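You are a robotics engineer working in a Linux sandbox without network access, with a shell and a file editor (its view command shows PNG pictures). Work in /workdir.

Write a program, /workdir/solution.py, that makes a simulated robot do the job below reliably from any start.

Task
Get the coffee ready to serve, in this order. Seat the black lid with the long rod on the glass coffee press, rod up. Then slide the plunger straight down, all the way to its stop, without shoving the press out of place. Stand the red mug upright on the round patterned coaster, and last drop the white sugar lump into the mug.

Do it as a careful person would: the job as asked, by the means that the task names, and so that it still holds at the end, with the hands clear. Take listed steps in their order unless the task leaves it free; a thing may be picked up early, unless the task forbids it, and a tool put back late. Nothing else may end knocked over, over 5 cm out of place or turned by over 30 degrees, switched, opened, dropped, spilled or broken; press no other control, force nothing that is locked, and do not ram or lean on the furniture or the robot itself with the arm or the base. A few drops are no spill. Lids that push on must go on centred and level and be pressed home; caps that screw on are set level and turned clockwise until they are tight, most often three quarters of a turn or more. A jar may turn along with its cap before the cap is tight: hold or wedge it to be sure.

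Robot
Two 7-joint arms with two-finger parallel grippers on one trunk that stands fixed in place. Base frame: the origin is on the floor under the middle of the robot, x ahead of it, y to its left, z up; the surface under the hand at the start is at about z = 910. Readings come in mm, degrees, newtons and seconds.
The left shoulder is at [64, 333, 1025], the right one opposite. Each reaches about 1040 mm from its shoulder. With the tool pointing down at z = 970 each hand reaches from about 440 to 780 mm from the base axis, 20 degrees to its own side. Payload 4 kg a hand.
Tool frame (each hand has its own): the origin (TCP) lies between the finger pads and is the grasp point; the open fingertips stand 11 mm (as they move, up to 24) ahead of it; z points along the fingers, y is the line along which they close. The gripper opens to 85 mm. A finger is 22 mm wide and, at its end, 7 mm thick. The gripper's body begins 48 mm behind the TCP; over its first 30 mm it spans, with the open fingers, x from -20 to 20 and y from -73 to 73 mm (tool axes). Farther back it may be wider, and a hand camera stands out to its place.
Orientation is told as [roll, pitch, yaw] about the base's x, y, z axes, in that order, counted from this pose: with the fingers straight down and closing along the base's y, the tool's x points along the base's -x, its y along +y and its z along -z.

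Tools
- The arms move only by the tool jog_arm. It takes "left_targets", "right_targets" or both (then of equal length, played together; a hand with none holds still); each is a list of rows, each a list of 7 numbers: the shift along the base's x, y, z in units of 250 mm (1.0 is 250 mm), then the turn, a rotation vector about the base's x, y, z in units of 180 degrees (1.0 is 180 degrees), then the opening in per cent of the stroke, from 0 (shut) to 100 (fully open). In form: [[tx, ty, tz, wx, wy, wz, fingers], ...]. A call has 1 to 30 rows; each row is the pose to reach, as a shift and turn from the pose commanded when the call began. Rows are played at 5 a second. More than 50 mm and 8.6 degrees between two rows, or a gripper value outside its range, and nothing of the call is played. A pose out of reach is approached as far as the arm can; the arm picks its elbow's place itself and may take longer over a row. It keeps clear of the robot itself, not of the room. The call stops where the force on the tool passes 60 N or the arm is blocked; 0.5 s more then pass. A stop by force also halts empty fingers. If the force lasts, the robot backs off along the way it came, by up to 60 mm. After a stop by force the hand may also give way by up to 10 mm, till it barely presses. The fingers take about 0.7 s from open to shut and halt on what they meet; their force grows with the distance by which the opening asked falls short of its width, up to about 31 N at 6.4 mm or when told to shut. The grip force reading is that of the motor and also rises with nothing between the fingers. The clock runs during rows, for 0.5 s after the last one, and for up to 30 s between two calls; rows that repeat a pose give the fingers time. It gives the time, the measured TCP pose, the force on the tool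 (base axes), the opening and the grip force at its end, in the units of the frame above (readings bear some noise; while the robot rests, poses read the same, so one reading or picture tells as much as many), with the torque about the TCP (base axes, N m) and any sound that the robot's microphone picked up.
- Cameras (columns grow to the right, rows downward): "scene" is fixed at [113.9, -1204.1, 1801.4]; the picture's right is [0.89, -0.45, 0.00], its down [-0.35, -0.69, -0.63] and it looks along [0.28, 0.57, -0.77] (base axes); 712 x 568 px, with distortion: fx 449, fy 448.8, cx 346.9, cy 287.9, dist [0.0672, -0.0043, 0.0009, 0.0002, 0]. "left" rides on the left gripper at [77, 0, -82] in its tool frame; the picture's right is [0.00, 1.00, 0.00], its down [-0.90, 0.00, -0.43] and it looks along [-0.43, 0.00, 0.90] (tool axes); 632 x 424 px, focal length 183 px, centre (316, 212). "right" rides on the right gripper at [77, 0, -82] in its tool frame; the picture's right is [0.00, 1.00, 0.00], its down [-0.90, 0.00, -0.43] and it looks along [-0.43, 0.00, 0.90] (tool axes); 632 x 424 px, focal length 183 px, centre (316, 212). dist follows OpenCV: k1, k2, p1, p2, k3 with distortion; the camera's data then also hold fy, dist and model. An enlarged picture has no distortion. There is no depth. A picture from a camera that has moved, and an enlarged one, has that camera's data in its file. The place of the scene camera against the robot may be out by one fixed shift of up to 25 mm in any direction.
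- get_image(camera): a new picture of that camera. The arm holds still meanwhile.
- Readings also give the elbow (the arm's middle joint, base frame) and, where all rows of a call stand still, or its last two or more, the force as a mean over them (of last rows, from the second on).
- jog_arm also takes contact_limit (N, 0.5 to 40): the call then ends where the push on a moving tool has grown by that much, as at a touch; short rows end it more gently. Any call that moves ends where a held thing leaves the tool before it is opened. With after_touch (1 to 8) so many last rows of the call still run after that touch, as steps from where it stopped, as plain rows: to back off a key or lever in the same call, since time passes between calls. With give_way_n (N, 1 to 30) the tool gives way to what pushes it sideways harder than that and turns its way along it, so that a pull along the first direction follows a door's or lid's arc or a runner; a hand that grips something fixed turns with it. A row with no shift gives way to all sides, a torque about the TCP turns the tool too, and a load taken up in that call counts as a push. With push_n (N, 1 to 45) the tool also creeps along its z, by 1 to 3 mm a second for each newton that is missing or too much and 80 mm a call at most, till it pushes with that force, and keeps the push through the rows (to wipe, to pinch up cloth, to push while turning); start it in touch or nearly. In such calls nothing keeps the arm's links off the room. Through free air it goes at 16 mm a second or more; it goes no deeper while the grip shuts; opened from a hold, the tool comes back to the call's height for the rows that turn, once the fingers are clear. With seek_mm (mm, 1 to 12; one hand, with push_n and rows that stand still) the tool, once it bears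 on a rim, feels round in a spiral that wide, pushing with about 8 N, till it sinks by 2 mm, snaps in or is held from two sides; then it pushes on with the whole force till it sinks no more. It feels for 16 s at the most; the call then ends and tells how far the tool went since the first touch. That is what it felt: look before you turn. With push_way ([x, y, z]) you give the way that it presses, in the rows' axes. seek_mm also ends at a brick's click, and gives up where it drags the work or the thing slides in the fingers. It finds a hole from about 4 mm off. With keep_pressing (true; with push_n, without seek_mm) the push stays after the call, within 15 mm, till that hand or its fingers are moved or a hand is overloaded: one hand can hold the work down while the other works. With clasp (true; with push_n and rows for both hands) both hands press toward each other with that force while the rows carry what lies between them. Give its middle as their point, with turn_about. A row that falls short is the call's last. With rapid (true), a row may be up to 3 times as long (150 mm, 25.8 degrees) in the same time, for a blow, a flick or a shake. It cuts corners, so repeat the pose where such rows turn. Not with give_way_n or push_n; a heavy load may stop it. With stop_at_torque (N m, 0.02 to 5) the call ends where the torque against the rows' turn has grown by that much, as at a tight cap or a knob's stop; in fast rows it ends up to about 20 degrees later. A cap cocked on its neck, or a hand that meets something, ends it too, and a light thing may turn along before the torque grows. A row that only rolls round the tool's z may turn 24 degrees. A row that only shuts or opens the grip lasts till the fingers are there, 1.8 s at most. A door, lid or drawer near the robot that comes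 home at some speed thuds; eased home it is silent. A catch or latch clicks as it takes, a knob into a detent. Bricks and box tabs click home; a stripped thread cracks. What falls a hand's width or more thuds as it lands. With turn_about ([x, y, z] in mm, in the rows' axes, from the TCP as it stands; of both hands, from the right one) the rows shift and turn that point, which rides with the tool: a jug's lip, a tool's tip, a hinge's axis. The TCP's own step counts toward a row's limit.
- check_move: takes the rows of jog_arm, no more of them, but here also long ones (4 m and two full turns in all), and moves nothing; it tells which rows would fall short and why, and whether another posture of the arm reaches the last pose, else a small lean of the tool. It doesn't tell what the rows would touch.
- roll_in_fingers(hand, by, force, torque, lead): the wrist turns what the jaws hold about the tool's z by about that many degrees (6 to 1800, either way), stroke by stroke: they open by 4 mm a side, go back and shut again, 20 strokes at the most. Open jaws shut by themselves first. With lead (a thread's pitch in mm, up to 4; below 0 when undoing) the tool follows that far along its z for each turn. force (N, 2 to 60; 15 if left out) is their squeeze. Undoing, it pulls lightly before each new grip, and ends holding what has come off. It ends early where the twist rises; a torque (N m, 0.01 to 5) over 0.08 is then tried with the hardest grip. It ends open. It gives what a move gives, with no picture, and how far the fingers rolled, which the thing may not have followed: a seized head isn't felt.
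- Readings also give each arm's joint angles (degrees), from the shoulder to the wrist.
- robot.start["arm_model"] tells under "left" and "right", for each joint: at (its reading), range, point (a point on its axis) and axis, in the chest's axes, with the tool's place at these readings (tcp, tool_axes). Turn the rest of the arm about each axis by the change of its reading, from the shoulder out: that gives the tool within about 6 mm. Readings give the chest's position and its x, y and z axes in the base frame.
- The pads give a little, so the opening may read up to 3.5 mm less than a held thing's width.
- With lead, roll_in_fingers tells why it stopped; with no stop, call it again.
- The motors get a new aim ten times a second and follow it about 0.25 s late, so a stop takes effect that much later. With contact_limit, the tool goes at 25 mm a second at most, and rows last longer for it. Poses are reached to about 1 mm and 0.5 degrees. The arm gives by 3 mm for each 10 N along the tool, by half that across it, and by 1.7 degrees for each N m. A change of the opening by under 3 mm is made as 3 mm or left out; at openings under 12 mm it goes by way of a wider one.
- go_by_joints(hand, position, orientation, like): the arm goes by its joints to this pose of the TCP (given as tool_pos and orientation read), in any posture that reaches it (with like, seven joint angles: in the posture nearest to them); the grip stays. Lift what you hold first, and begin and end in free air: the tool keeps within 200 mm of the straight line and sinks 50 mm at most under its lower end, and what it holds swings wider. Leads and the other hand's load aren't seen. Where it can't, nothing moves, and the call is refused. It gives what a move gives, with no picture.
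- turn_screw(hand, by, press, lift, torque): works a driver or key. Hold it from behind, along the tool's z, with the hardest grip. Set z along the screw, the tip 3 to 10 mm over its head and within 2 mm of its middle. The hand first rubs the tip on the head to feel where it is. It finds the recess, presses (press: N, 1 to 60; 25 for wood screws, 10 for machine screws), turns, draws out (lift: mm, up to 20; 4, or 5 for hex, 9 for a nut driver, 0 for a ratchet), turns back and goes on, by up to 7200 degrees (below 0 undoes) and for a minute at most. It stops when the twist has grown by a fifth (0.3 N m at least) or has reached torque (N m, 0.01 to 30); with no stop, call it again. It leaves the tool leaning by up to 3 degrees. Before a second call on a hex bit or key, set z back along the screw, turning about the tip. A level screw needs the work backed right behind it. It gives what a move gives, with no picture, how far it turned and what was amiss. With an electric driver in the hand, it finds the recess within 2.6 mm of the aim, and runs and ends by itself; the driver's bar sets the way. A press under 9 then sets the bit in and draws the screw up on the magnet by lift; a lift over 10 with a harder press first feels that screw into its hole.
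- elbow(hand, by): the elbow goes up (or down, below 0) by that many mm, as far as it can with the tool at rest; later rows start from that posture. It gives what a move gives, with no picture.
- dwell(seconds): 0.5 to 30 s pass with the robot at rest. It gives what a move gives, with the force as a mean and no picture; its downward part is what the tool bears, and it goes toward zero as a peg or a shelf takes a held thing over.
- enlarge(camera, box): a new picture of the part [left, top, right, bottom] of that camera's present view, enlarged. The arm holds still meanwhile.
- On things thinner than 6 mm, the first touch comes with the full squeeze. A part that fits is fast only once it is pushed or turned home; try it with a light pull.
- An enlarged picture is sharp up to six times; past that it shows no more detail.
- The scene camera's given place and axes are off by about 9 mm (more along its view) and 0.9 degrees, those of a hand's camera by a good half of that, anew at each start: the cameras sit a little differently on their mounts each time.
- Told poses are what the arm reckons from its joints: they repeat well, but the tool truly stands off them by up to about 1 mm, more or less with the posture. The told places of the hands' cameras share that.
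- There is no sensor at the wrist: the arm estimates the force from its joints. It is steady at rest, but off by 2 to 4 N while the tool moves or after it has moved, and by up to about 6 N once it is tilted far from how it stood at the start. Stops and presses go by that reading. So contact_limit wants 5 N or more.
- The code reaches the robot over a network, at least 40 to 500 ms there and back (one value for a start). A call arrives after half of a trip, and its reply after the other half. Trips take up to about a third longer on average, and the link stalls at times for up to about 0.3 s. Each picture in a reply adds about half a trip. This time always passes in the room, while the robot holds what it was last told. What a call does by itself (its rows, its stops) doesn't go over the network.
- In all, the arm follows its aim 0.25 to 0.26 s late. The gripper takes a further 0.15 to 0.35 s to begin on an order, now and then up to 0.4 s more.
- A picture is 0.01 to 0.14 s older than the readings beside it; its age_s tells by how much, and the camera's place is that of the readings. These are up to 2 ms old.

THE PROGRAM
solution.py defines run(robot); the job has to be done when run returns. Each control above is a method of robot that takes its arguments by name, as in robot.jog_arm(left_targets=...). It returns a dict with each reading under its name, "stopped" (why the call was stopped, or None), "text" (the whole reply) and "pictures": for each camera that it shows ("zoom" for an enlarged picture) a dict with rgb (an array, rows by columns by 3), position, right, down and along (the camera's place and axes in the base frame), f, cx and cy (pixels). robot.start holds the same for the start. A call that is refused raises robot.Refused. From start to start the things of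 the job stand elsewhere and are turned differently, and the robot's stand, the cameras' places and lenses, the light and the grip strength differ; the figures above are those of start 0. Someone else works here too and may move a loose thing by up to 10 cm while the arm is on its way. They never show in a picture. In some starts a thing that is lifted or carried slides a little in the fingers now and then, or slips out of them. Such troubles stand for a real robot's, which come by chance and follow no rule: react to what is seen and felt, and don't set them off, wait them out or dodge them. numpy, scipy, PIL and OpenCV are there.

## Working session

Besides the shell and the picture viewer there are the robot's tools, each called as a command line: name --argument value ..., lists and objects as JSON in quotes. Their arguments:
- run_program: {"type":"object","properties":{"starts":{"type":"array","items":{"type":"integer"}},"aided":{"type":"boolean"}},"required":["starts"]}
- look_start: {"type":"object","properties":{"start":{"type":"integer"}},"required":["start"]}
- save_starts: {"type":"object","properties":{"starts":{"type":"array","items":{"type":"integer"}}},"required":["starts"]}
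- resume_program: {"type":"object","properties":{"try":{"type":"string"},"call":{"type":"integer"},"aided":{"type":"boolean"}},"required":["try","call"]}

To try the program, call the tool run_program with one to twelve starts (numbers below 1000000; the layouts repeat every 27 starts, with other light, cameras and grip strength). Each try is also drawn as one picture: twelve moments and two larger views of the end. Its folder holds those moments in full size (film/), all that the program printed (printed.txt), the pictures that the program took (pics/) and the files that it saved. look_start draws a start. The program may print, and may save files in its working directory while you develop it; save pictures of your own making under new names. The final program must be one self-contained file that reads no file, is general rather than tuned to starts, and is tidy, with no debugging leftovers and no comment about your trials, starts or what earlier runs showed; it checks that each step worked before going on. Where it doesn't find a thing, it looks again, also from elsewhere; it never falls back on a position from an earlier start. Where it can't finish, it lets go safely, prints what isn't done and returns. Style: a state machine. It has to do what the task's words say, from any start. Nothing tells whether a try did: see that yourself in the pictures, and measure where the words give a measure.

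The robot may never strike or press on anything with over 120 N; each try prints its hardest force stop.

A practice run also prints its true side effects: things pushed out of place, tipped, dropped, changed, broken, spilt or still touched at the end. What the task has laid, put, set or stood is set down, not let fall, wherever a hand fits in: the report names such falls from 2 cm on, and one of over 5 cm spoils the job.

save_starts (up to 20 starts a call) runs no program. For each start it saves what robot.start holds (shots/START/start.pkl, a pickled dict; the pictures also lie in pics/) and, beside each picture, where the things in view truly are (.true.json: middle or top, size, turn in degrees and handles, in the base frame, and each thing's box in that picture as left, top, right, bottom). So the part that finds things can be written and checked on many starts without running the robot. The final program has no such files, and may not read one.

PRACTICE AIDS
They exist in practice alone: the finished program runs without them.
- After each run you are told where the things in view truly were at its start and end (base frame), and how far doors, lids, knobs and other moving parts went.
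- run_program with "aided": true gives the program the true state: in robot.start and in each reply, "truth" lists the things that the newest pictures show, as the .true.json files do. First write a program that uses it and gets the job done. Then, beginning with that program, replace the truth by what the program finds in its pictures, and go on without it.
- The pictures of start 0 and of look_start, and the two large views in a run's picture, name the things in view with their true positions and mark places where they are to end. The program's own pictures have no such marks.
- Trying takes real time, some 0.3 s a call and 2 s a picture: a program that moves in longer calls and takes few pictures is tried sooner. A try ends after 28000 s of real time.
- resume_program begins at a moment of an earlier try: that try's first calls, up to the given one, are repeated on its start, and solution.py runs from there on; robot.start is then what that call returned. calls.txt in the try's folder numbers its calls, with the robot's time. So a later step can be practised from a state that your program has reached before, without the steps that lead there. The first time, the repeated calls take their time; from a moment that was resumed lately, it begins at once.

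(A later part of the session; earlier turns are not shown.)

View /workdir/view/m1.png

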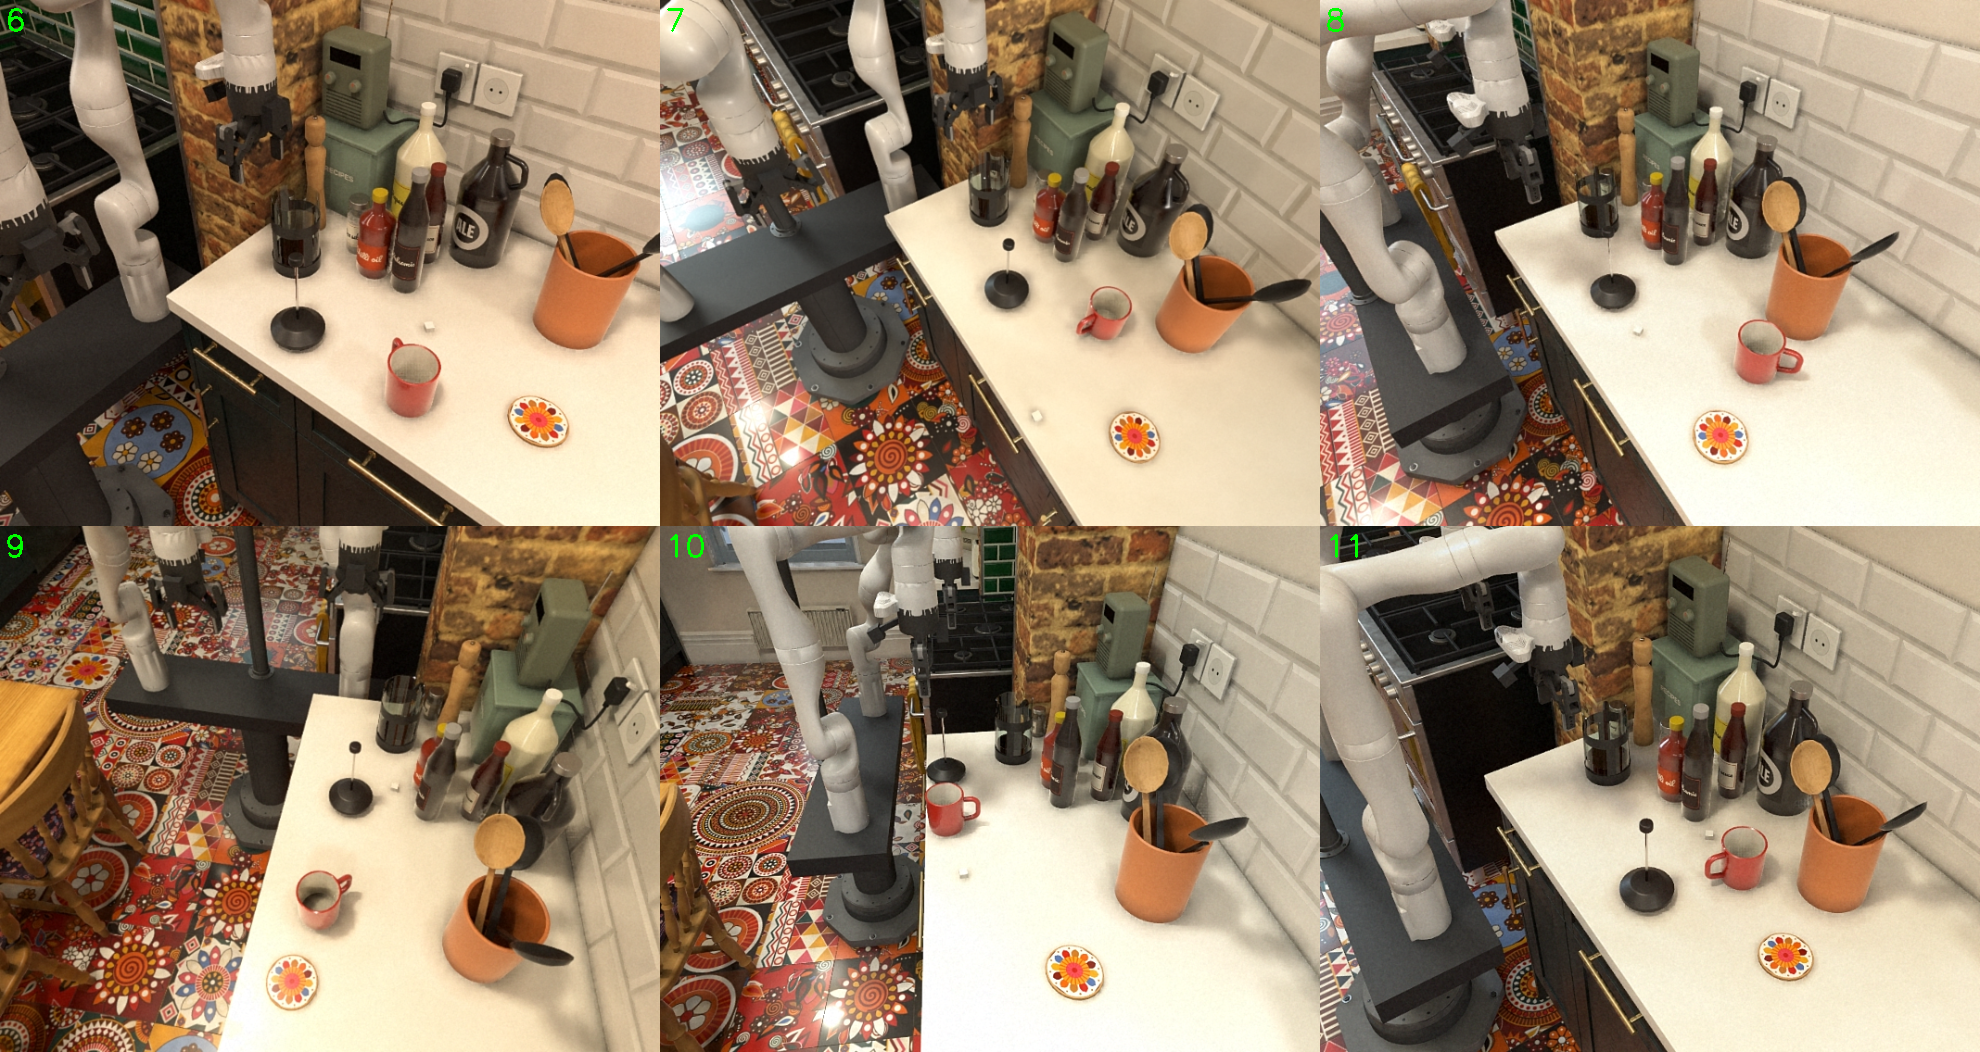

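View /workdir/view/m2.png

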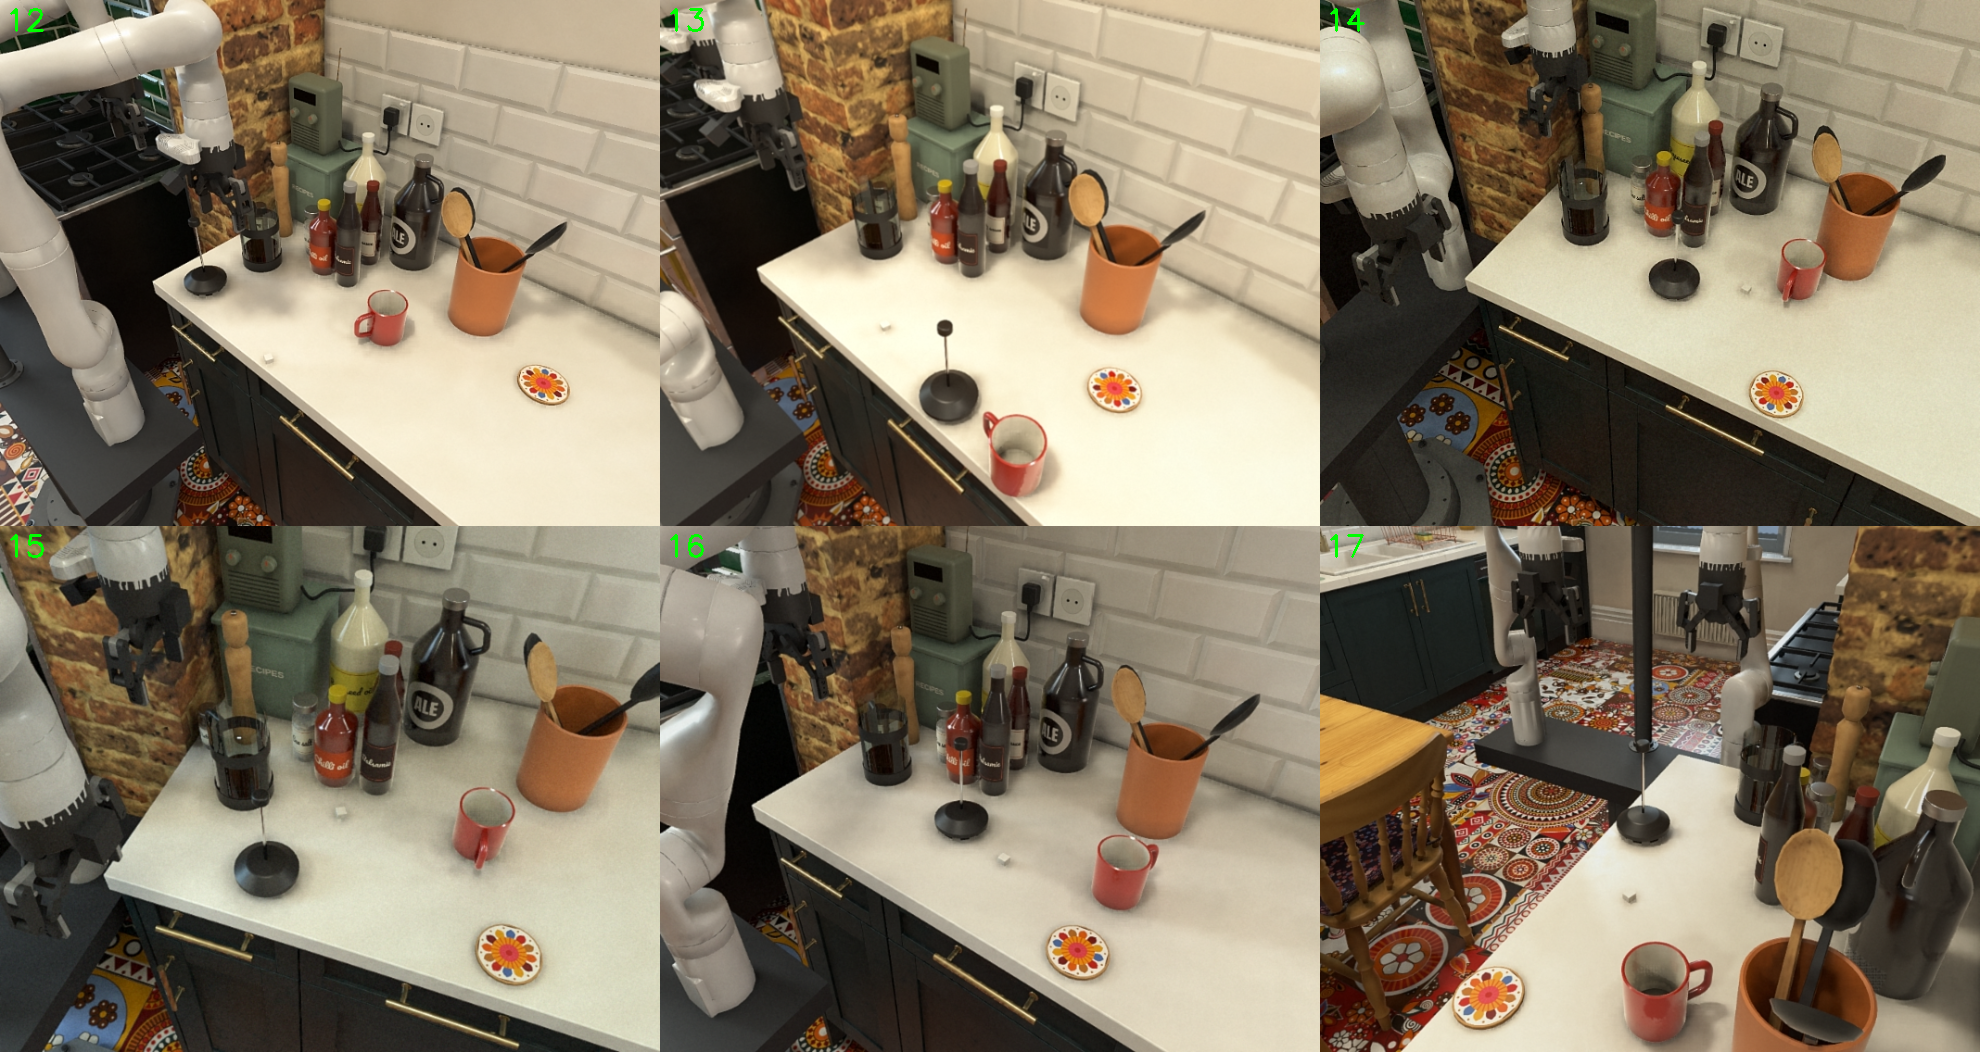

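```bash
cd /workdir; cat > dev/base.py <<'E'
import numpy as np, cv2, pickle, os, time
from scipy.spatial.transform import Rotation as Rot
R0=np.diag([-1.,1.,-1.])
def rot_of(rpy): return Rot.from_euler('xyz',rpy,degrees=True).as_matrix()@R0
def rpy_of(R): return Rot.from_matrix(R@R0).as_euler('xyz',degrees=True)
def toolR(az,tilt):
    a,t=np.radians([az,tilt]); h=np.array([np.cos(a),np.sin(a),0]); u=np.array([0,0,1.])
    z=h*np.sin(t)-u*np.cos(t); x=h*np.cos(t)+u*np.sin(t)
    return np.column_stack([x,np.cross(z,x),z])
def proj(c,P):
    d=np.atleast_2d(P)-c['position']; z=d@c['along']
    return np.stack([c['cx']+c['f']*(d@c['right'])/z,c['cy']+c['f']*(d@c['down'])/z],-1)
class H:
    def __init__(s,robot,hand):
        s.r=robot; s.h=hand; s.last=robot.start; s.g=100; s.log=[]
    @property
    def p(s): return np.array(s.last[s.h+'_tool_pos'])
    @property
    def R(s): return rot_of(s.last[s.h+'_orientation'])
    def show(s,tag=''):
        l=s.last;h=s.h
        print(tag,'t',l['time_s'],l[h+'_tool_pos'],l[h+'_orientation'],'F',l[h+'_wrist_force'],'M',l[h+'_moment'],'w',l[h+'_grip_width'],l[h+'_finger_force'],'q',l[h+'_joint angles'],'el',l[h+'_elbow'],l['stopped'],list(l.get('pictures',{})))
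    def move(s,p,R=None,g=None,step=30,dstep=7,hold=0,**k):
        if g is not None: s.g=g
        for _ in range(5):
            d=np.array(p)-s.p; w=Rot.from_matrix((s.R if R is None else R)@s.R.T).as_rotvec(degrees=True)
            n=int(max(1,np.ceil(np.linalg.norm(d)/step),np.ceil(np.linalg.norm(w)/dstep)))
            rows=[[*(d*i/n/250),*(w*i/n/180),s.g] for i in range(1,n+1)]
            rows+=[rows[-1]]*hold
            s.last=s.r.jog_arm(**{s.h+'_targets':[[float(x) for x in r] for r in rows[:30]]},**k)
            s.show('move')
            if len(rows)<=30 or s.last['stopped']: break
        return s.last
    def pic(s,cam=None):
        cam=cam or s.h
        r=s.r.get_image(camera=cam); return r['pictures'][cam]
    def zoom(s,cam,box):
        r=s.r.enlarge(camera=cam,box=[int(b) for b in box]); return r['pictures']['zoom']
E
cat > dev/e1.py <<'E'
def run(robot):
    print(os.getcwd(),os.listdir('.'))
    print([m for m in dir(robot) if not m.startswith('_')])
    h=H(robot,'right')
    r=robot.enlarge(camera='scene',box=[260,240,380,340]); print(r['text']); print({k:(v if k!='rgb' else v.shape) for k,v in r['pictures']['zoom'].items()}, r.keys())
    h.zoom('scene',[260,130,380,230])
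    h.zoom('scene',[350,320,470,420])
    r=h.move([330,-450,1280]); print(r['text'])
    print(robot.check_move(right_targets=[[0,0,0,0,0,-0.5,100],[0,0,0,0,0,-1,100],[3,0,0,0,0,-1,100]]))
    print(robot.check_move(right_targets=[[0,0,0,0,0,0.5,100],[0,0,0,0,0,1,100]]))
    h.move([330,-450,1280],toolR(90,0))
    h.move([380,-450,1280],toolR(0,0))
    h.pic()
    h.move([500,-300,1200],toolR(0,15))
    h.pic()
    h.zoom('right',[210,140,420,280])
    h.move([400,-450,1250],toolR(-30,30))
    h.move([290,-560,1130],toolR(-50,60))
    h.pic()
    h.pic('scene')
E
cat dev/base.py dev/e1.py > solution.py
```

```text
(no output)
```

run_program --starts '[0]' --aided true

```text
start 0: the program ran to its end; ended at 18 s after 16 calls; force stops 0; side effects: none; picture: runs/003_start0/film.png
truly, at the start (base frame, mm): cafetiere lid middle [360.0, -643.0, 930.0], turned -15.0 degrees; cafetiere middle [527.0, -271.0, 992.0], turned 60.0 degrees; cafetiere plunger middle [360.0, -643.0, 1002.0], slid to 0.5 (shut 0.0, open 130.0); mug middle [466.0, -874.0, 955.0], turned 55.0 degrees; coaster middle [325.0, -995.0, 913.0], turned -62.0 degrees; sugar lump middle [306.0, -744.0, 916.0], turned 172.0 degrees; pepper mill head middle [638.0, -242.0, 1144.0], turned to 0.0 degrees (shut 0.0, open 360.0); spice jar middle [600.0, -193.0, 952.0], turned -90.0 degrees; pepper mill middle [638.0, -242.0, 1012.0], turned -90.0 degrees; radio volume knob middle [736.0, -201.0, 1206.0], turned to 0.0 degrees (shut 0.0, open 140.0); radio tuning knob middle [736.0, -263.0, 1206.0], turned to 0.0 degrees (shut 0.0, open 180.0); vinegar bottle middle [600.0, -502.0, 1042.0], turned -90.0 degrees; oil bottle middle [600.0, -427.0, 1005.0], turned -90.0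 degrees
truly, at the end (base frame, mm): cafetiere lid middle [360.0, -643.0, 930.0], turned -15.0 degrees; cafetiere middle [527.0, -271.0, 992.0], turned 60.0 degrees; cafetiere plunger middle [360.0, -643.0, 1002.0], slid to 0.5 (shut 0.0, open 130.0); mug middle [466.0, -874.0, 955.0], turned 55.0 degrees; coaster middle [325.0, -995.0, 913.0], turned -62.0 degrees; sugar lump middle [306.0, -744.0, 916.0], turned 172.0 degrees; vinegar bottle middle [600.0, -502.0, 1042.0], turned -90.0 degrees; pepper mill head middle [638.0, -242.0, 1144.0], turned to 0.0 degrees (shut 0.0, open 360.0); oil bottle middle [600.0, -427.0, 1005.0], turned -90.0 degrees; spice jar middle [600.0, -193.0, 952.0], turned -90.0 degrees; pepper mill middle [638.0, -242.0, 1012.0], turned -90.0 degrees; radio volume knob middle [736.0, -201.0, 1206.0], turned to 0.0 degrees (shut 0.0, open 140.0); spice jar middle [630.0, -362.0, 975.0], turned -90.0 degrees; cooking spoon middle [676.0, -767.0, 1053.0], turned 92.0 degrees; radio tuning knob middle [736.0, -263.0, 1206.0], turned to 0.0 degrees (shut 0.0, open 180.0); sauce bottle middle [700.0, -487.0, 1020.0], turned -90.0 degrees
truly, parts that move: cafetiere plunger slides from 0 (shut) to 130 (open) mm: 0.5 at the start, 0.5 to 0.5 on the way, 0.5 at the end; pepper mill head turns from 0 (shut) to 360 (open) degrees: 0 at the start, 0 to 0 on the way, 0 at the end; radio volume knob turns from 0 (shut) to 140 (open) degrees: 0 at the start, 0 to 0 on the way, 0 at the end; radio tuning knob turns from 0 (shut) to 180 (open) degrees: 0 at the start, 0 to 0 on the way, 0 at the end
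, {'name': 'sugar lump', 'centre': [306.0, -744.0, 916.0], 'size': [16.0, 16.0, 12.0], 'yaw': 172.0, 'tilt': 0, 'foot_top_z': [910.0, 922.0]}, {'name': 'pepper mill head', 'centre': [638.0, -242.0, 1144.0], 'handles': [[638.0, -242.0, 1150.0]], 'moves': 'turns', 'axis': [0.0, 0.0, -1.0], 'pivot': [638.0, -242.0, 1116.0], 'now': 0.0, 'shut_open': [0.0, 360.0]}, {'name': 'spice jar', 'centre': [600.0, -193.0, 952.0], 'size': [40.0, 40.0, 85.0], 'yaw': -90.0, 'tilt': 0, 'foot_top_z': [910.0, 995.0]}, {'name': 'vinegar bottle', 'centre': [600.0, -502.0, 1042.0], 'size': [58.0, 58.0, 265.0], 'yaw': -90.0, 'tilt': 0, 'foot_top_z': [910.0, 1175.0]}, {'name': 'pepper mill', 'centre': [638.0, -242.0, 1012.0], 'size': [48.0, 48.0, 205.0], 'yaw': -90.0, 'tilt': 0, 'foot_top_z': [910.0, 1115.0]}, {'name': 'radio volume knob', 'centre': [736.0, -201.0, 1206.0], 'handles': [[733.0, -201.0, 1206.0]], 'moves': 'turns', 'axis': [1.0, 0.0, 0.0], 'pivot': [743.0, -201.0, 1206.0], 'now': 0.0, 'shut_open': [0.0, 140.0]}, {'name': 'oil bottle', 'centre': [600.0, -427.0, 1005.0], 'size': [72.0, 72.0, 190.0], 'yaw': -90.0, 'tilt': 0, 'foot_top_z': [910.0, 1100.0]}, {'name': 'radio tuning knob', 'centre': [736.0, -263.0, 1206.0], 'handles': [[733.0, -263.0, 1206.0]], 'moves': 'turns', 'axis': [1.0, 0.0, 0.0], 'pivot': [743.0, -263.0, 1206.0], 'now': 0.0, 'shut_open': [0.0, 180.0]}, {'name': 'spice jar', 'centre': [630.0, -362.0, 975.0], 'size': [46.0, 46.0, 130.0], 'yaw': -90.0, 'tilt': 0, 'foot_top_z': [910.0, 1040.0]}], 'pictures': {}}
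move t 8.5 [330.1, -450.3, 1278.9] [0.0, -0.2, -31.2] F [-1.0, 1.3, -1.6] M [-0.3, -0.17, 0.04] w 85.1 0.0 q [56.9, 6.2, 95.7, 62.6, -7.0, 117.6, -175.7] el [99.0, -293.1, 1442.0] None []
move t 9.4 [330.7, -450.9, 1277.0] [0.1, -0.7, -34.5] F [-0.8, 0.6, -0.4] M [-0.24, -0.12, -0.09] w 85.1 0.0 q [58.1, 8.6, 101.8, 63.4, -9.7, 117.3, -175.3] el [108.0, -278.0, 1439.9] None []
move t 10.4 [334.0, -447.0, 1273.5] [0.5, -0.6, -38.0] F [-0.3, 1.0, -0.7] M [-0.26, -0.04, 0.05] w 85.1 0.0 q [55.9, 11.4, 104.4, 64.2, -13.2, 117.6, -175.5] el [121.2, -263.1, 1436.0] None []
move t 11.6 [335.0, -447.6, 1271.6] [1.6, -1.0, -41.0] F [-0.7, 0.9, -0.2] M [-0.16, -0.08, 0.1] w 85.1 0.1 q [55.1, 13.4, 108.2, 65.1, -16.3, 117.6, -175.3] el [129.9, -253.1, 1433.1] None []
move t 17.9 [291.9, -556.2, 1133.9] [-5.3, 59.5, 120.9] F [-2.5, -1.4, -0.3] M [0.09, -0.09, 0.71] w 85.1 0.0 q [133.5, 35.7, 175.0, 139.5, 24.4, 18.8, -34.3] el [-96.0, -139.1, 1366.0] None []
```

```bash
cd /workdir; ls runs/003_start0 runs/003_start0/*/; cut -c1-420 runs/003_start0/printed.txt; cat runs/003_start0/calls.txt | cut -c1-200
```

```text
runs/003_start0:
calls.txt
film
film.png
pics
printed.txt
solution.py

runs/003_start0/film/:
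00_0s.png
01_0s.png
02_9s.png
03_9s.png
04_9s.png
05_18s.png
06_18s.png
07_18s.png
08_18s.png
09_18s.png
10_18s.png
11_18s.png

runs/003_start0/pics/:
000_left.json
000_left.png
000_right.json
000_right.png
000_scene.json
000_scene.png
001_zoom.json
001_zoom.png
002_zoom.json
002_zoom.png
003_zoom.json
003_zoom.png
010_right.json
010_right.png
012_right.json
012_right.png
013_zoom.json
013_zoom.png
017_right.json
017_right.png
018_scene.json
018_scene.png
/workdir/runs/003_start0 ['.link', 'solution.py', 'printed.txt', 'pics']
['Refused', 'start']
5.71 times; it has an f, cx and cy of its own
{'position': array([  113.9, -1204.1,  1801.4]), 'right': array([ 0.8934, -0.4492,  0.    ]), 'down': array([-0.3474, -0.6909, -0.634 ]), 'along': array([ 0.2848,  0.5664, -0.7734]), 'f': 2564.8, 'cx': 509.0, 'cy': 273.3, 'age_s': 0.096, 'rgb': (571, 712, 3)} dict_keys(['stopped', 'text', '5.71 times; it has an f, cx and cy of its own', 'truth', 'pictures'])
move t 2.2 [330.4, -450.3, 1279.5] [0.0, 0.0, 0.1] F [-0.2, 0.9, -0.2] M [-0.25, -0.02, 0.04] w 85.1 0.0 q [-64.8, 4.7, -46.5, 59.4, 3.8, 117.3, -159.8] el [66.0, -359.9, 1445.1] None []
time_s: 2.2
left_tool_pos: [375.2, -29.9, 1205.2]
left_orientation: [-0.1, 0.0, 0.1]
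left_wrist_force: [-0.4, -0.1, -0.6]
left_moment: [-0.04, -0.05, -0.05]
left_grip_width: 85.1
left_finger_force: 0.2
left_joint angles: [49.9, 25.9, 3.0, 43.4, -1.5, 110.7, 132.2]
left_elbow: [182.0, 193.1, 1402.9]
right_tool_pos: [330.4, -450.3, 1279.5]
right_orientation: [0.0, 0.0, 0.1]
right_wrist_force: [-0.2, 0.9, -0.2]
right_moment: [-0.25, -0.02, 0.04]
right_grip_width: 85.1
right_finger_force: 0.0
right_joint angles: [-64.8, 4.7, -46.5, 59.4, 3.8, 117.3, -159.8]
right_elbow: [66.0, -359.9, 1445.1]
right joints allow a turn about the tool's z of: [10.0, -340.0]
chest position: [-0.1, 0.0, 1024.7]
chest axes: [[1.0, 0.0, 0.0], [0.0, 1.0, 0.0], [0.0, 0.0, 1.0]]
{'stopped': None, 'text': 'right hand would fall short: row 1, 2, 3 (row 1: joint 6, 7 at its end (1 is at the shoulder); short by 2.0 mm and 57.0 degrees; no clear posture reaches the last pose from here)', 'right hand would fall short': 'row 1, 2, 3 (row 1: joint 6, 7 at its end (1 is at the shoulder); short by 2.0 mm and 57.0 degrees; no clear posture reaches the last pose from here)', 'truth': [{'name': 'cafetier
{'stopped': None, 'text': 'every row is in reach', 'every row is in reach': '', 'truth': [{'name': 'cafetiere lid', 'centre': [360.0, -643.0, 930.0], 'size': [100.0, 100.0, 40.0], 'yaw': -15.0, 'tilt': 0, 'foot_top_z': [910.0, 950.0]}, {'name': 'cafetiere', 'centre': [527.0, -271.0, 992.0], 'size': [143.0, 94.0, 165.0], 'yaw': 60.0, 'tilt': 0, 'foot_top_z': [910.0, 1075.0]}, {'name': 'cafetiere plunger', 'centre': [3
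move t 8.5 [330.1, -450.3, 1278.9] [0.0, -0.2, -31.2] F [-1.0, 1.3, -1.6] M [-0.3, -0.17, 0.04] w 85.1 0.0 q [56.9, 6.2, 95.7, 62.6, -7.0, 117.6, -175.7] el [99.0, -293.1, 1442.0] None []
move t 9.4 [330.7, -450.9, 1277.0] [0.1, -0.7, -34.5] F [-0.8, 0.6, -0.4] M [-0.24, -0.12, -0.09] w 85.1 0.0 q [58.1, 8.6, 101.8, 63.4, -9.7, 117.3, -175.3] el [108.0, -278.0, 1439.9] None []
move t 10.4 [334.0, -447.0, 1273.5] [0.5, -0.6, -38.0] F [-0.3, 1.0, -0.7] M [-0.26, -0.04, 0.05] w 85.1 0.0 q [55.9, 11.4, 104.4, 64.2, -13.2, 117.6, -175.5] el [121.2, -263.1, 1436.0] None []
move t 11.6 [335.0, -447.6, 1271.6] [1.6, -1.0, -41.0] F [-0.7, 0.9, -0.2] M [-0.16, -0.08, 0.1] w 85.1 0.1 q [55.1, 13.4, 108.2, 65.1, -16.3, 117.6, -175.3] el [129.9, -253.1, 1433.1] None []
move t 17.9 [291.9, -556.2, 1133.9] [-5.3, 59.5, 120.9] F [-2.5, -1.4, -0.3] M [0.09, -0.09, 0.71] w 85.1 0.0 q [133.5, 35.7, 175.0, 139.5, 24.4, 18.8, -34.3] el [-96.0, -139.1, 1366.0] None []
1 0.1 s enlarge
2 0.3 s enlarge
3 0.5 s enlarge
4 2.2 s jog_arm
5 2.3 s check_move
6 2.4 s check_move
7 8.5 s jog_arm
8 9.4 s jog_arm
9 9.5 s get_image
10 10.4 s jog_arm
11 10.5 s get_image
12 10.7 s enlarge
13 11.6 s jog_arm
14 17.9 s jog_arm
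15 18.0 s get_image
16 18.2 s get_image
```

View /workdir/runs/003_start0/film.png

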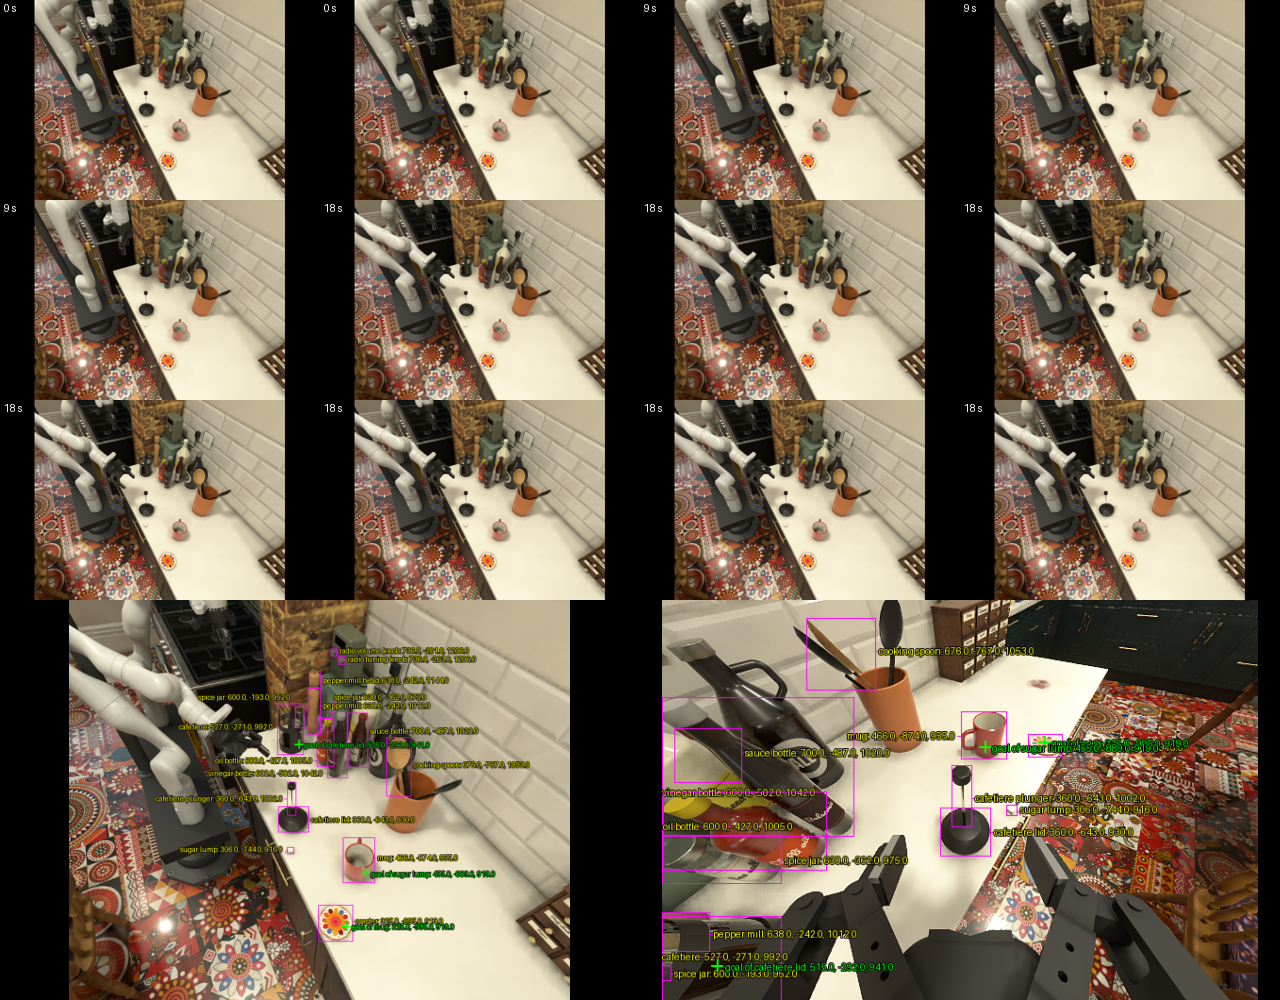

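```bash
cd /workdir; python3 - <<'E'
import cv2,numpy as np
ims=[cv2.imread(f'runs/003_start0/pics/00{i}_zoom.png')[:568] for i in (1,2,3)]
cv2.imwrite('view/a.png',np.hstack([i[:,56:656] for i in ims]))
E
```

```text
(no output)
```

View /workdir/view/a.png

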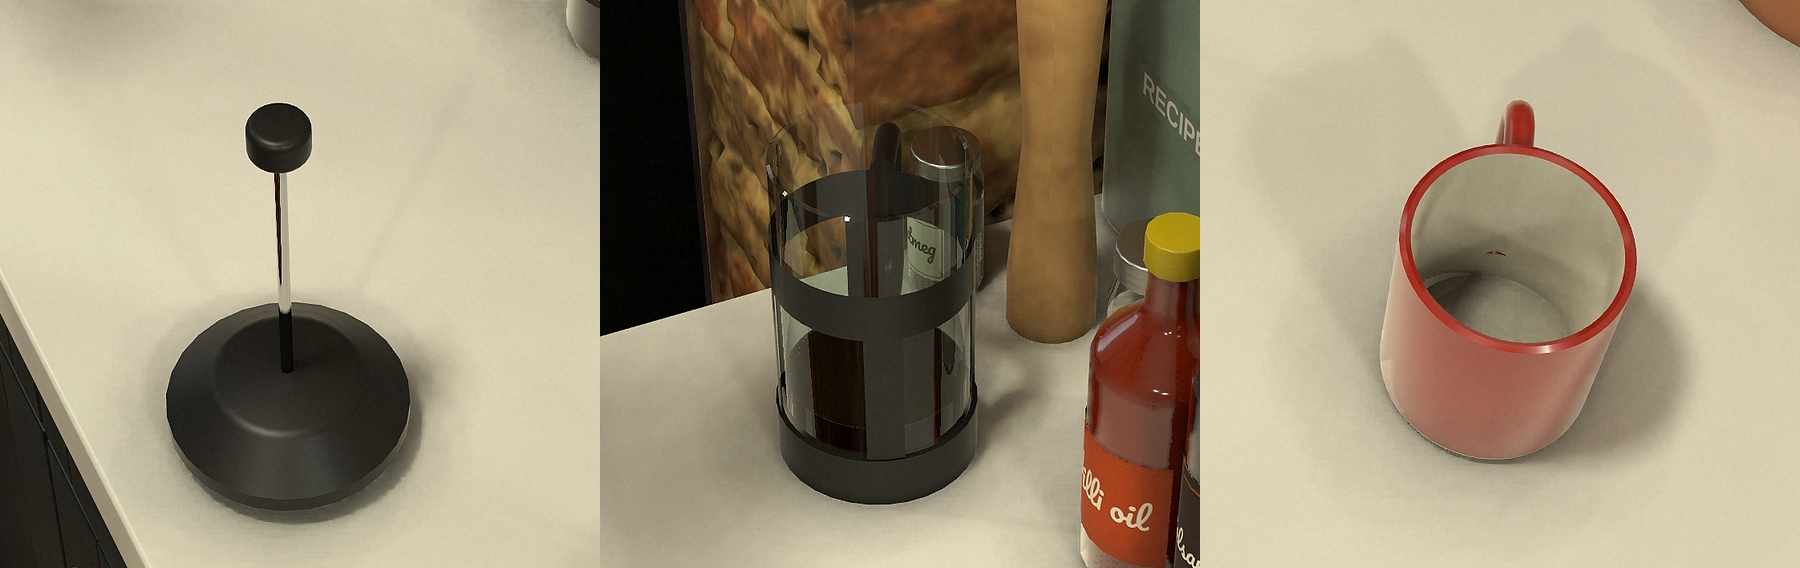

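```bash
cd /workdir; cat >> dev/base.py <<'E'
def truth(r,name):
    for t in r.get('truth',[]):
        if t['name']==name: return t
def rz(h,deg,g=None):
    n=int(np.ceil(abs(deg)/20)); ax=h.R[:,2]
    h.last=h.r.jog_arm(**{h.h+'_targets':[[0,0,0,*[float(v) for v in ax*deg*i/n/180],h.g] for i in range(1,n+1)]}); h.show('roll')
def zoomat(h,cam,c,P,half):
    u,v=proj(c,P)[0]; Hh,W=c['rgb'].shape[:2]; hw=half*W/Hh
    u=np.clip(u,hw,W-hw); v=np.clip(v,half,Hh-half)
    return h.zoom(cam,[u-hw,v-half,u+hw,v+half])
def body(t,off):
    a=np.radians(t['yaw']); return np.array(t['centre'])-off*np.array([np.cos(a),np.sin(a),0])
E
cat > dev/e2.py <<'E'
def run(robot):
    s=robot.start
    lid=np.array(truth(s,'cafetiere lid')['centre']); press=body(truth(s,'cafetiere'),24.5)
    hand='right' if lid[1]<0 else 'left'
    h=H(robot,hand); S=np.array([64,-333 if hand=='right' else 333,1025.])
    sc=s['pictures']['scene']
    az=lambda p: np.degrees(np.arctan2(p[1]-S[1],p[0]-S[0]))
    h.move([420,S[1]-(120 if hand=='right' else 0),1205])
    rz(h,-h.last[hand+'_joint angles'][6]*(-1 if hand=='right' else 1))
    h.pic()
    ap=az(press); al=az(lid)
    h.move([press[0],press[1],1230],toolR(ap,30)); c=h.pic(); zoomat(h,hand,c,press,60)
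    h.move([press[0]-120,press[1]-50,1200],toolR(ap+10,30)); c=h.pic(); zoomat(h,hand,c,press,60)
    h.move([lid[0],lid[1],1200],toolR(al,30)); c=h.pic()
    h.move([lid[0],lid[1],1130],toolR(al,30)); c=h.pic()
    h.move([lid[0],lid[1],1089],g=50); c=h.pic()
    h.move(h.p,g=0,hold=4); c=h.pic()
    h.move(h.p+[0,0,30],hold=3); c=h.pic()
    h.move([lid[0],lid[1],1275],hold=3); c=h.pic(); zoomat(h,'scene',sc,h.p-[0,0,90],70)
    h.move([press[0],press[1],1275],toolR(ap,30),hold=3); h.move([press[0],press[1],1275],toolR(ap,30),hold=3); c=h.pic(); zoomat(h,'scene',sc,[press[0],press[1],1100],60)
    r=h.move([press[0],press[1],1200],step=4,contact_limit=8); print(r['text'].split('\n')[0])
    h.last=robot.dwell(seconds=1); h.show()
    c=h.pic(); zoomat(h,'scene',sc,[press[0],press[1],1100],60)
    for i in range(14):
        r=h.move(h.p-[0,0,12],step=3,hold=2,contact_limit=30)
        if r['stopped']: break
    c=h.pic(); zoomat(h,'scene',sc,[press[0],press[1],1050],60)
    h.move(h.p+[0,0,2],g=60,hold=4)
    h.move(h.p+[0,0,80]); c=h.pic(); zoomat(h,'scene',sc,[press[0],press[1],1050],60)
E
cat dev/base.py dev/e2.py > solution.py
```

```text
(no output)
```

run_program --starts '[0]' --aided true

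```text
start 0: the program ran to its end; ended at 62 s after 50 calls; force stops 1, the hardest at 65 N; side effects: none; picture: runs/004_start0/film.png
truly, at the start (base frame, mm): cafetiere lid middle [360.0, -643.0, 930.0], turned -15.0 degrees; cafetiere middle [527.0, -271.0, 992.0], turned 60.0 degrees; cafetiere plunger middle [360.0, -643.0, 1002.0], slid to 0.5 (shut 0.0, open 130.0); mug middle [466.0, -874.0, 955.0], turned 55.0 degrees; coaster middle [325.0, -995.0, 913.0], turned -62.0 degrees; sugar lump middle [306.0, -744.0, 916.0], turned 172.0 degrees; pepper mill head middle [638.0, -242.0, 1144.0], turned to 0.0 degrees (shut 0.0, open 360.0); spice jar middle [600.0, -193.0, 952.0], turned -90.0 degrees; pepper mill middle [638.0, -242.0, 1012.0], turned -90.0 degrees; radio volume knob middle [736.0, -201.0, 1206.0], turned to 0.0 degrees (shut 0.0, open 140.0); radio tuning knob middle [736.0, -263.0, 1206.0], turned to 0.0 degrees (shut 0.0, open 180.0); vinegar bottle middle [600.0, -502.0, 1042.0], turned -90.0 degrees; oil bottle middle [600.0, -427.0, 1005.0], turned -90.0 degrees
truly, at the end (base frame, mm): cafetiere lid middle [514.0, -292.0, 1083.0], turned 34.0 degrees; cafetiere middle [525.0, -271.0, 992.0], turned 59.0 degrees; cafetiere plunger middle [514.0, -292.0, 1038.0], slid to 117.7 (shut 0.0, open 130.0); mug middle [466.0, -874.0, 955.0], turned 55.0 degrees; coaster middle [325.0, -995.0, 913.0], turned -62.0 degrees; sugar lump middle [306.0, -744.0, 916.0], turned 172.0 degrees; pepper mill head middle [638.0, -242.0, 1144.0], turned to 0.0 degrees (shut 0.0, open 360.0); radio tuning knob middle [736.0, -263.0, 1206.0], turned to 0.0 degrees (shut 0.0, open 180.0); radio volume knob middle [736.0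, -201.0, 1206.0], turned to 0.0 degrees (shut 0.0, open 140.0); pepper mill middle [638.0, -242.0, 1012.0], turned -90.0 degrees; spice jar middle [630.0, -362.0, 975.0], turned -90.0 degrees; radio middle [780.0, -232.0, 1235.0], turned -90.0 degrees; oil bottle middle [600.0, -427.0, 1005.0], turned -90.0 degrees; spice jar middle [600.0, -193.0, 952.0], turned -90.0 degrees; recipe tin lid middle [785.0, -257.0, 1098.0], turned -90.0 degrees; vinegar bottle middle [600.0, -502.0, 1042.0], turned -90.0 degrees
truly, parts that move: cafetiere plunger slides from 0 (shut) to 130 (open) mm: 0.5 at the start, 0.5 to 117.9 on the way, 117.7 at the end; pepper mill head turns from 0 (shut) to 360 (open) degrees: 0 at the start, 0 to 0 on the way, 0 at the end; radio volume knob turns from 0 (shut) to 140 (open) degrees: 0 at the start, 0 to 0 on the way, 0 at the end; radio tuning knob turns from 0 (shut) to 180 (open) degrees: 0 at the start, 0 to 0 on the way, 0 at the end; pan drawer slides from 0 (shut) to 400 (open) mm: 0 at the start, 0 to 0 on the way, 0 at the end
.0, 1410.0] None []
move t 42.3 [515.5, -291.2, 1199.5] [-0.1, 30.3, -174.7] F [-0.8, -0.1, 5.1] M [0.21, -0.17, 0.15] w 23.0 30.6 q [-67.2, 24.8, -106.1, 86.3, 39.6, 74.0, -31.5] el [113.9, -493.1, 1408.9] None []
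move t 44.1 [515.3, -291.6, 1188.2] [0.0, 30.4, -174.7] F [0.9, 1.5, 7.5] M [0.17, -0.02, 0.19] w 23.0 31.4 q [-67.5, 25.5, -106.5, 88.6, 40.7, 72.3, -32.9] el [114.1, -497.0, 1407.2] None []
move t 45.9 [515.5, -291.3, 1176.2] [0.1, 30.4, -174.7] F [0.3, -0.3, 6.4] M [0.09, -0.13, 0.2] w 23.0 30.6 q [-67.8, 25.6, -106.0, 90.8, 41.1, 70.4, -33.7] el [113.9, -498.8, 1407.0] None []
move t 47.7 [515.6, -291.4, 1164.2] [0.1, 30.3, -174.6] F [-1.2, -0.1, 6.6] M [0.12, -0.01, 0.25] w 23.0 31.4 q [-68.0, 25.9, -105.5, 92.9, 41.6, 68.6, -34.4] el [113.9, -499.8, 1406.1] None []
move t 49.6 [515.6, -291.3, 1151.6] [0.1, 30.3, -174.5] F [-1.5, -0.6, 7.5] M [0.19, -0.05, 0.25] w 23.0 31.3 q [-68.1, 26.0, -104.8, 95.0, 42.1, 66.6, -35.2] el [114.0, -501.1, 1405.8] None []
move t 51.4 [515.4, -291.5, 1140.4] [0.2, 30.4, -174.5] F [-1.3, 0.0, 6.8] M [0.07, -0.26, 0.07] w 23.0 30.0 q [-68.2, 26.1, -104.2, 97.0, 42.7, 64.6, -36.1] el [114.0, -501.1, 1405.8] None []
move t 53.2 [515.3, -291.9, 1127.4] [0.3, 30.2, -174.5] F [-1.7, -0.7, 5.6] M [0.1, -0.12, 0.14] w 23.0 30.9 q [-67.7, 26.7, -103.5, 99.0, 44.0, 63.2, -37.6] el [117.0, -504.9, 1404.0] None []
move t 55.0 [515.4, -291.8, 1126.9] [0.3, 30.7, -174.5] F [-4.9, -5.0, 30.0] M [0.11, 0.08, 0.2] w 23.0 31.0 q [-68.2, 26.6, -103.7, 99.5, 44.2, 62.4, -37.7] el [115.9, -505.1, 1404.0] None []
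move t 56.8 [515.7, -291.4, 1126.8] [0.3, 31.2, -174.5] F [-10.6, -10.3, 55.5] M [0.13, 0.28, 0.46] w 23.0 30.6 q [-68.6, 26.4, -103.8, 100.0, 44.4, 61.6, -37.9] el [113.9, -504.1, 1403.9] None []
move t 57.9 [516.3, -291.6, 1127.4] [0.2, 31.4, -174.5] F [-4.1, -0.2, 5.2] M [-0.02, -0.05, 0.1] w 23.0 30.9 q [-69.3, 26.1, -104.1, 100.1, 44.1, 61.1, -37.6] el [111.0, -503.0, 1405.0] stopped in row 3 (right hand): the force on the tool passed its limit at 65 N (the readings are from after the stop); the commanded pose is now the measured one []
move t 59.9 [517.1, -292.0, 1128.4] [0.2, 31.4, -174.5] F [-3.3, 0.9, -0.4] M [-0.1, -0.17, 0.09] w 50.9 0.1 q [-69.2, 26.2, -104.0, 99.9, 44.0, 61.3, -37.5] el [111.0, -503.0, 1405.0] None []
move t 61.1 [516.2, -290.9, 1208.2] [0.2, 31.4, -174.5] F [-2.4, -0.5, -1.0] M [0.05, -0.28, 0.2] w 50.9 0.1 q [-68.0, 24.6, -107.5, 85.8, 40.1, 74.0, -31.5] el [110.9, -492.0, 1410.0] None []
```

```bash
cd /workdir; head -16 runs/004_start0/printed.txt | cut -c1-200; ls runs/004_start0/pics/*.png | xargs -n1 basename | tr '\n' ' '; cat > dev/mont.py <<'E'
import sys,cv2,numpy as np,glob
def mont(ims,out,cols=3,w=632,h=424,labels=None):
    o=[]
    for k,im in enumerate(ims):
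        s=min(w/im.shape[1],h/im.shape[0]); im=cv2.resize(im,None,fx=s,fy=s,interpolation=cv2.INTER_AREA)
        c=np.zeros((h,w,3),np.uint8); c[:im.shape[0],:im.shape[1]]=im[:h,:w]
        if labels: cv2.putText(c,labels[k],(4,16),0,.55,(0,255,0),2)
        o.append(c)
    while len(o)%cols: o.append(np.zeros((h,w,3),np.uint8))
    cv2.imwrite(out,np.vstack([np.hstack(o[i:i+cols]) for i in range(0,len(o),cols)]))
if __name__=='__main__':
    run=glob.glob(f'/workdir/runs/{sys.argv[1]}*')[0]
    fs=[]
    for a in sys.argv[2:]:
        fs+=sorted(glob.glob(f'{run}/pics/{a}*.png'))
    mont([cv2.imread(f) for f in fs],'/workdir/view/a.png',cols=3 if len(fs)>4 else min(2,len(fs)),labels=[f.split('/')[-1][:-4] for f in fs])
E
```

```text
move t 2.2 [420.6, -453.2, 1204.7] [0.0, 0.1, 0.0] F [-0.2, 0.0, 0.0] M [-0.18, -0.07, 0.02] w 85.1 0.0 q [-51.9, 15.2, -48.0, 64.5, 11.6, 105.0, -172.0] el [119.0, -417.9, 1432.1] None []
roll t 5.5 [420.2, -453.6, 1204.6] [0.0, -0.1, 172.2] F [-0.6, 1.2, 0.5] M [-0.28, -0.16, 0.03] w 85.1 0.0 q [-63.7, 33.3, -96.1, 64.2, 36.9, 114.7, -24.0] el [149.0, -538.0, 1379.8] None []
move t 7.7 [514.7, -291.5, 1229.8] [0.0, 30.0, -175.0] F [-2.2, 0.4, -0.2] M [0.04, 0.04, 0.1] w 85.1 0.1 q [-65.8, 23.0, -104.9, 80.1, 37.4, 78.5, -28.7] el [112.9, -480.1, 1414.8] None []
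move t 9.8 [394.4, -342.3, 1200.7] [0.0, 29.9, -164.9] F [-1.7, 0.0, 0.1] M [-0.04, -0.01, 0.11] w 85.1 0.1 q [-92.2, 38.3, -137.9, 98.0, 39.8, 83.4, -26.0] el [34.0, -587.1, 1356.9] None []
move t 13.2 [359.7, -643.1, 1199.3] [0.0, 29.9, 133.9] F [-1.3, 0.3, 0.0] M [-0.05, -0.23, 0.24] w 85.1 0.1 q [-112.3, 35.7, -119.6, 89.1, 54.0, 86.8, -45.2] el [-45.1, -547.0, 1370.0] None []
move t 14.6 [360.1, -642.6, 1129.5] [0.2, 30.0, 134.0] F [-1.7, 0.1, 0.6] M [-0.04, -0.21, 0.26] w 85.1 0.0 q [-113.4, 38.9, -116.9, 101.5, 57.8, 78.2, -52.0] el [-57.1, -563.0, 1356.1] None []
move t 16.4 [360.2, -643.4, 1089.7] [0.1, 30.3, 133.4] F [-1.3, 0.5, 1.2] M [-0.02, -0.13, 0.24] w 42.2 0.1 q [-113.4, 39.9, -113.6, 108.1, 60.9, 72.5, -56.4] el [-58.9, -568.0, 1350.9] None []
move t 18.8 [360.2, -643.4, 1089.8] [0.1, 30.3, 133.4] F [-1.2, 0.5, 1.2] M [-0.04, -0.11, 0.24] w 23.7 30.8 q [-113.4, 39.9, -113.6, 108.1, 60.9, 72.6, -56.4] el [-58.9, -568.0, 1350.9] None []
move t 20.4 [360.1, -643.3, 1120.4] [-0.1, 30.2, 133.4] F [-2.0, 0.9, -1.7] M [-0.22, -0.29, 0.35] w 23.7 30.6 q [-113.5, 39.3, -116.3, 103.2, 58.7, 76.8, -53.4] el [-57.8, -565.0, 1353.9] None []
move t 23.0 [360.3, -643.2, 1274.3] [-0.1, 30.2, 133.4] F [-1.9, -0.2, -0.9] M [-0.05, -0.23, 0.38] w 23.7 30.9 q [-108.7, 30.9, -118.7, 73.6, 51.6, 95.6, -38.1] el [-22.0, -525.7, 1389.1] None []
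move t 27.2 [514.7, -292.0, 1274.9] [-0.2, 29.9, -174.8] F [-2.3, -0.3, -1.2] M [0.06, -0.22, 0.29] w 23.0 30.6 q [-60.1, 22.9, -103.7, 70.0, 38.4, 87.0, -26.5] el [127.0, -473.9, 1414.9] None []
move t 28.6 [514.6, -292.0, 1275.0] [-0.1, 29.9, -174.8] F [-2.2, -0.3, -1.2] M [0.05, -0.23, 0.28] w 23.0 30.6 q [-60.1, 22.9, -103.7, 70.0, 38.4, 87.0, -26.5] el [127.0, -473.9, 1414.9] None []
move t 31.2 [514.9, -292.4, 1256.1] [-0.2, 29.9, -174.8] F [-1.8, 0.4, -1.2] M [-0.07, -0.06, 0.08] w 23.0 30.4 q [-62.5, 23.4, -104.7, 74.3, 38.3, 83.7, -27.7] el [123.1, -479.2, 1413.1] stopped in r
time_s: 31.2
 t 32.8 [514.9, -292.4, 1256.2] [-0.1, 29.9, -174.8] F [-1.8, 0.4, -1.2] M [-0.06, -0.07, 0.08] w 23.0 30.5 q [-62.5, 23.4, -104.7, 74.3, 38.3, 83.7, -27.7] el [123.1, -479.2, 1413.1] None []
move t 35.0 [515.2, -291.9, 1248.0] [-0.1, 30.3, -174.7] F [-0.7, 1.4, 6.7] M [-0.09, -0.22, 0.09] w 23.0 30.8 q [-63.8, 23.6, -105.5, 76.5, 38.5, 81.9, -28.3] el [120.0, -482.0, 1413.1] None []
000_left.png 000_right.png 000_scene.png 004_right.png 006_right.png 007_zoom.png 009_right.png 010_zoom.png 013_right.png 015_right.png 017_right.png 020_right.png 022_right.png 024_right.png 025_zoom.png 029_right.png 030_zoom.png 034_right.png 035_zoom.png 054_right.png 055_zoom.png 059_right.png 060_zoom.png 
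```

```bash
cd /workdir; sed -n 13,13p runs/004_start0/printed.txt | cut -c180-; python3 dev/mont.py 004 004 006 007 009 010 015 020 024 025 029 030 035 054 055 060
```

```text
 1413.1] stopped in row 7 (right hand): the force on the tool changed by as much as was asked; the commanded pose now lies on the row's line, as far along as the tool got []
```

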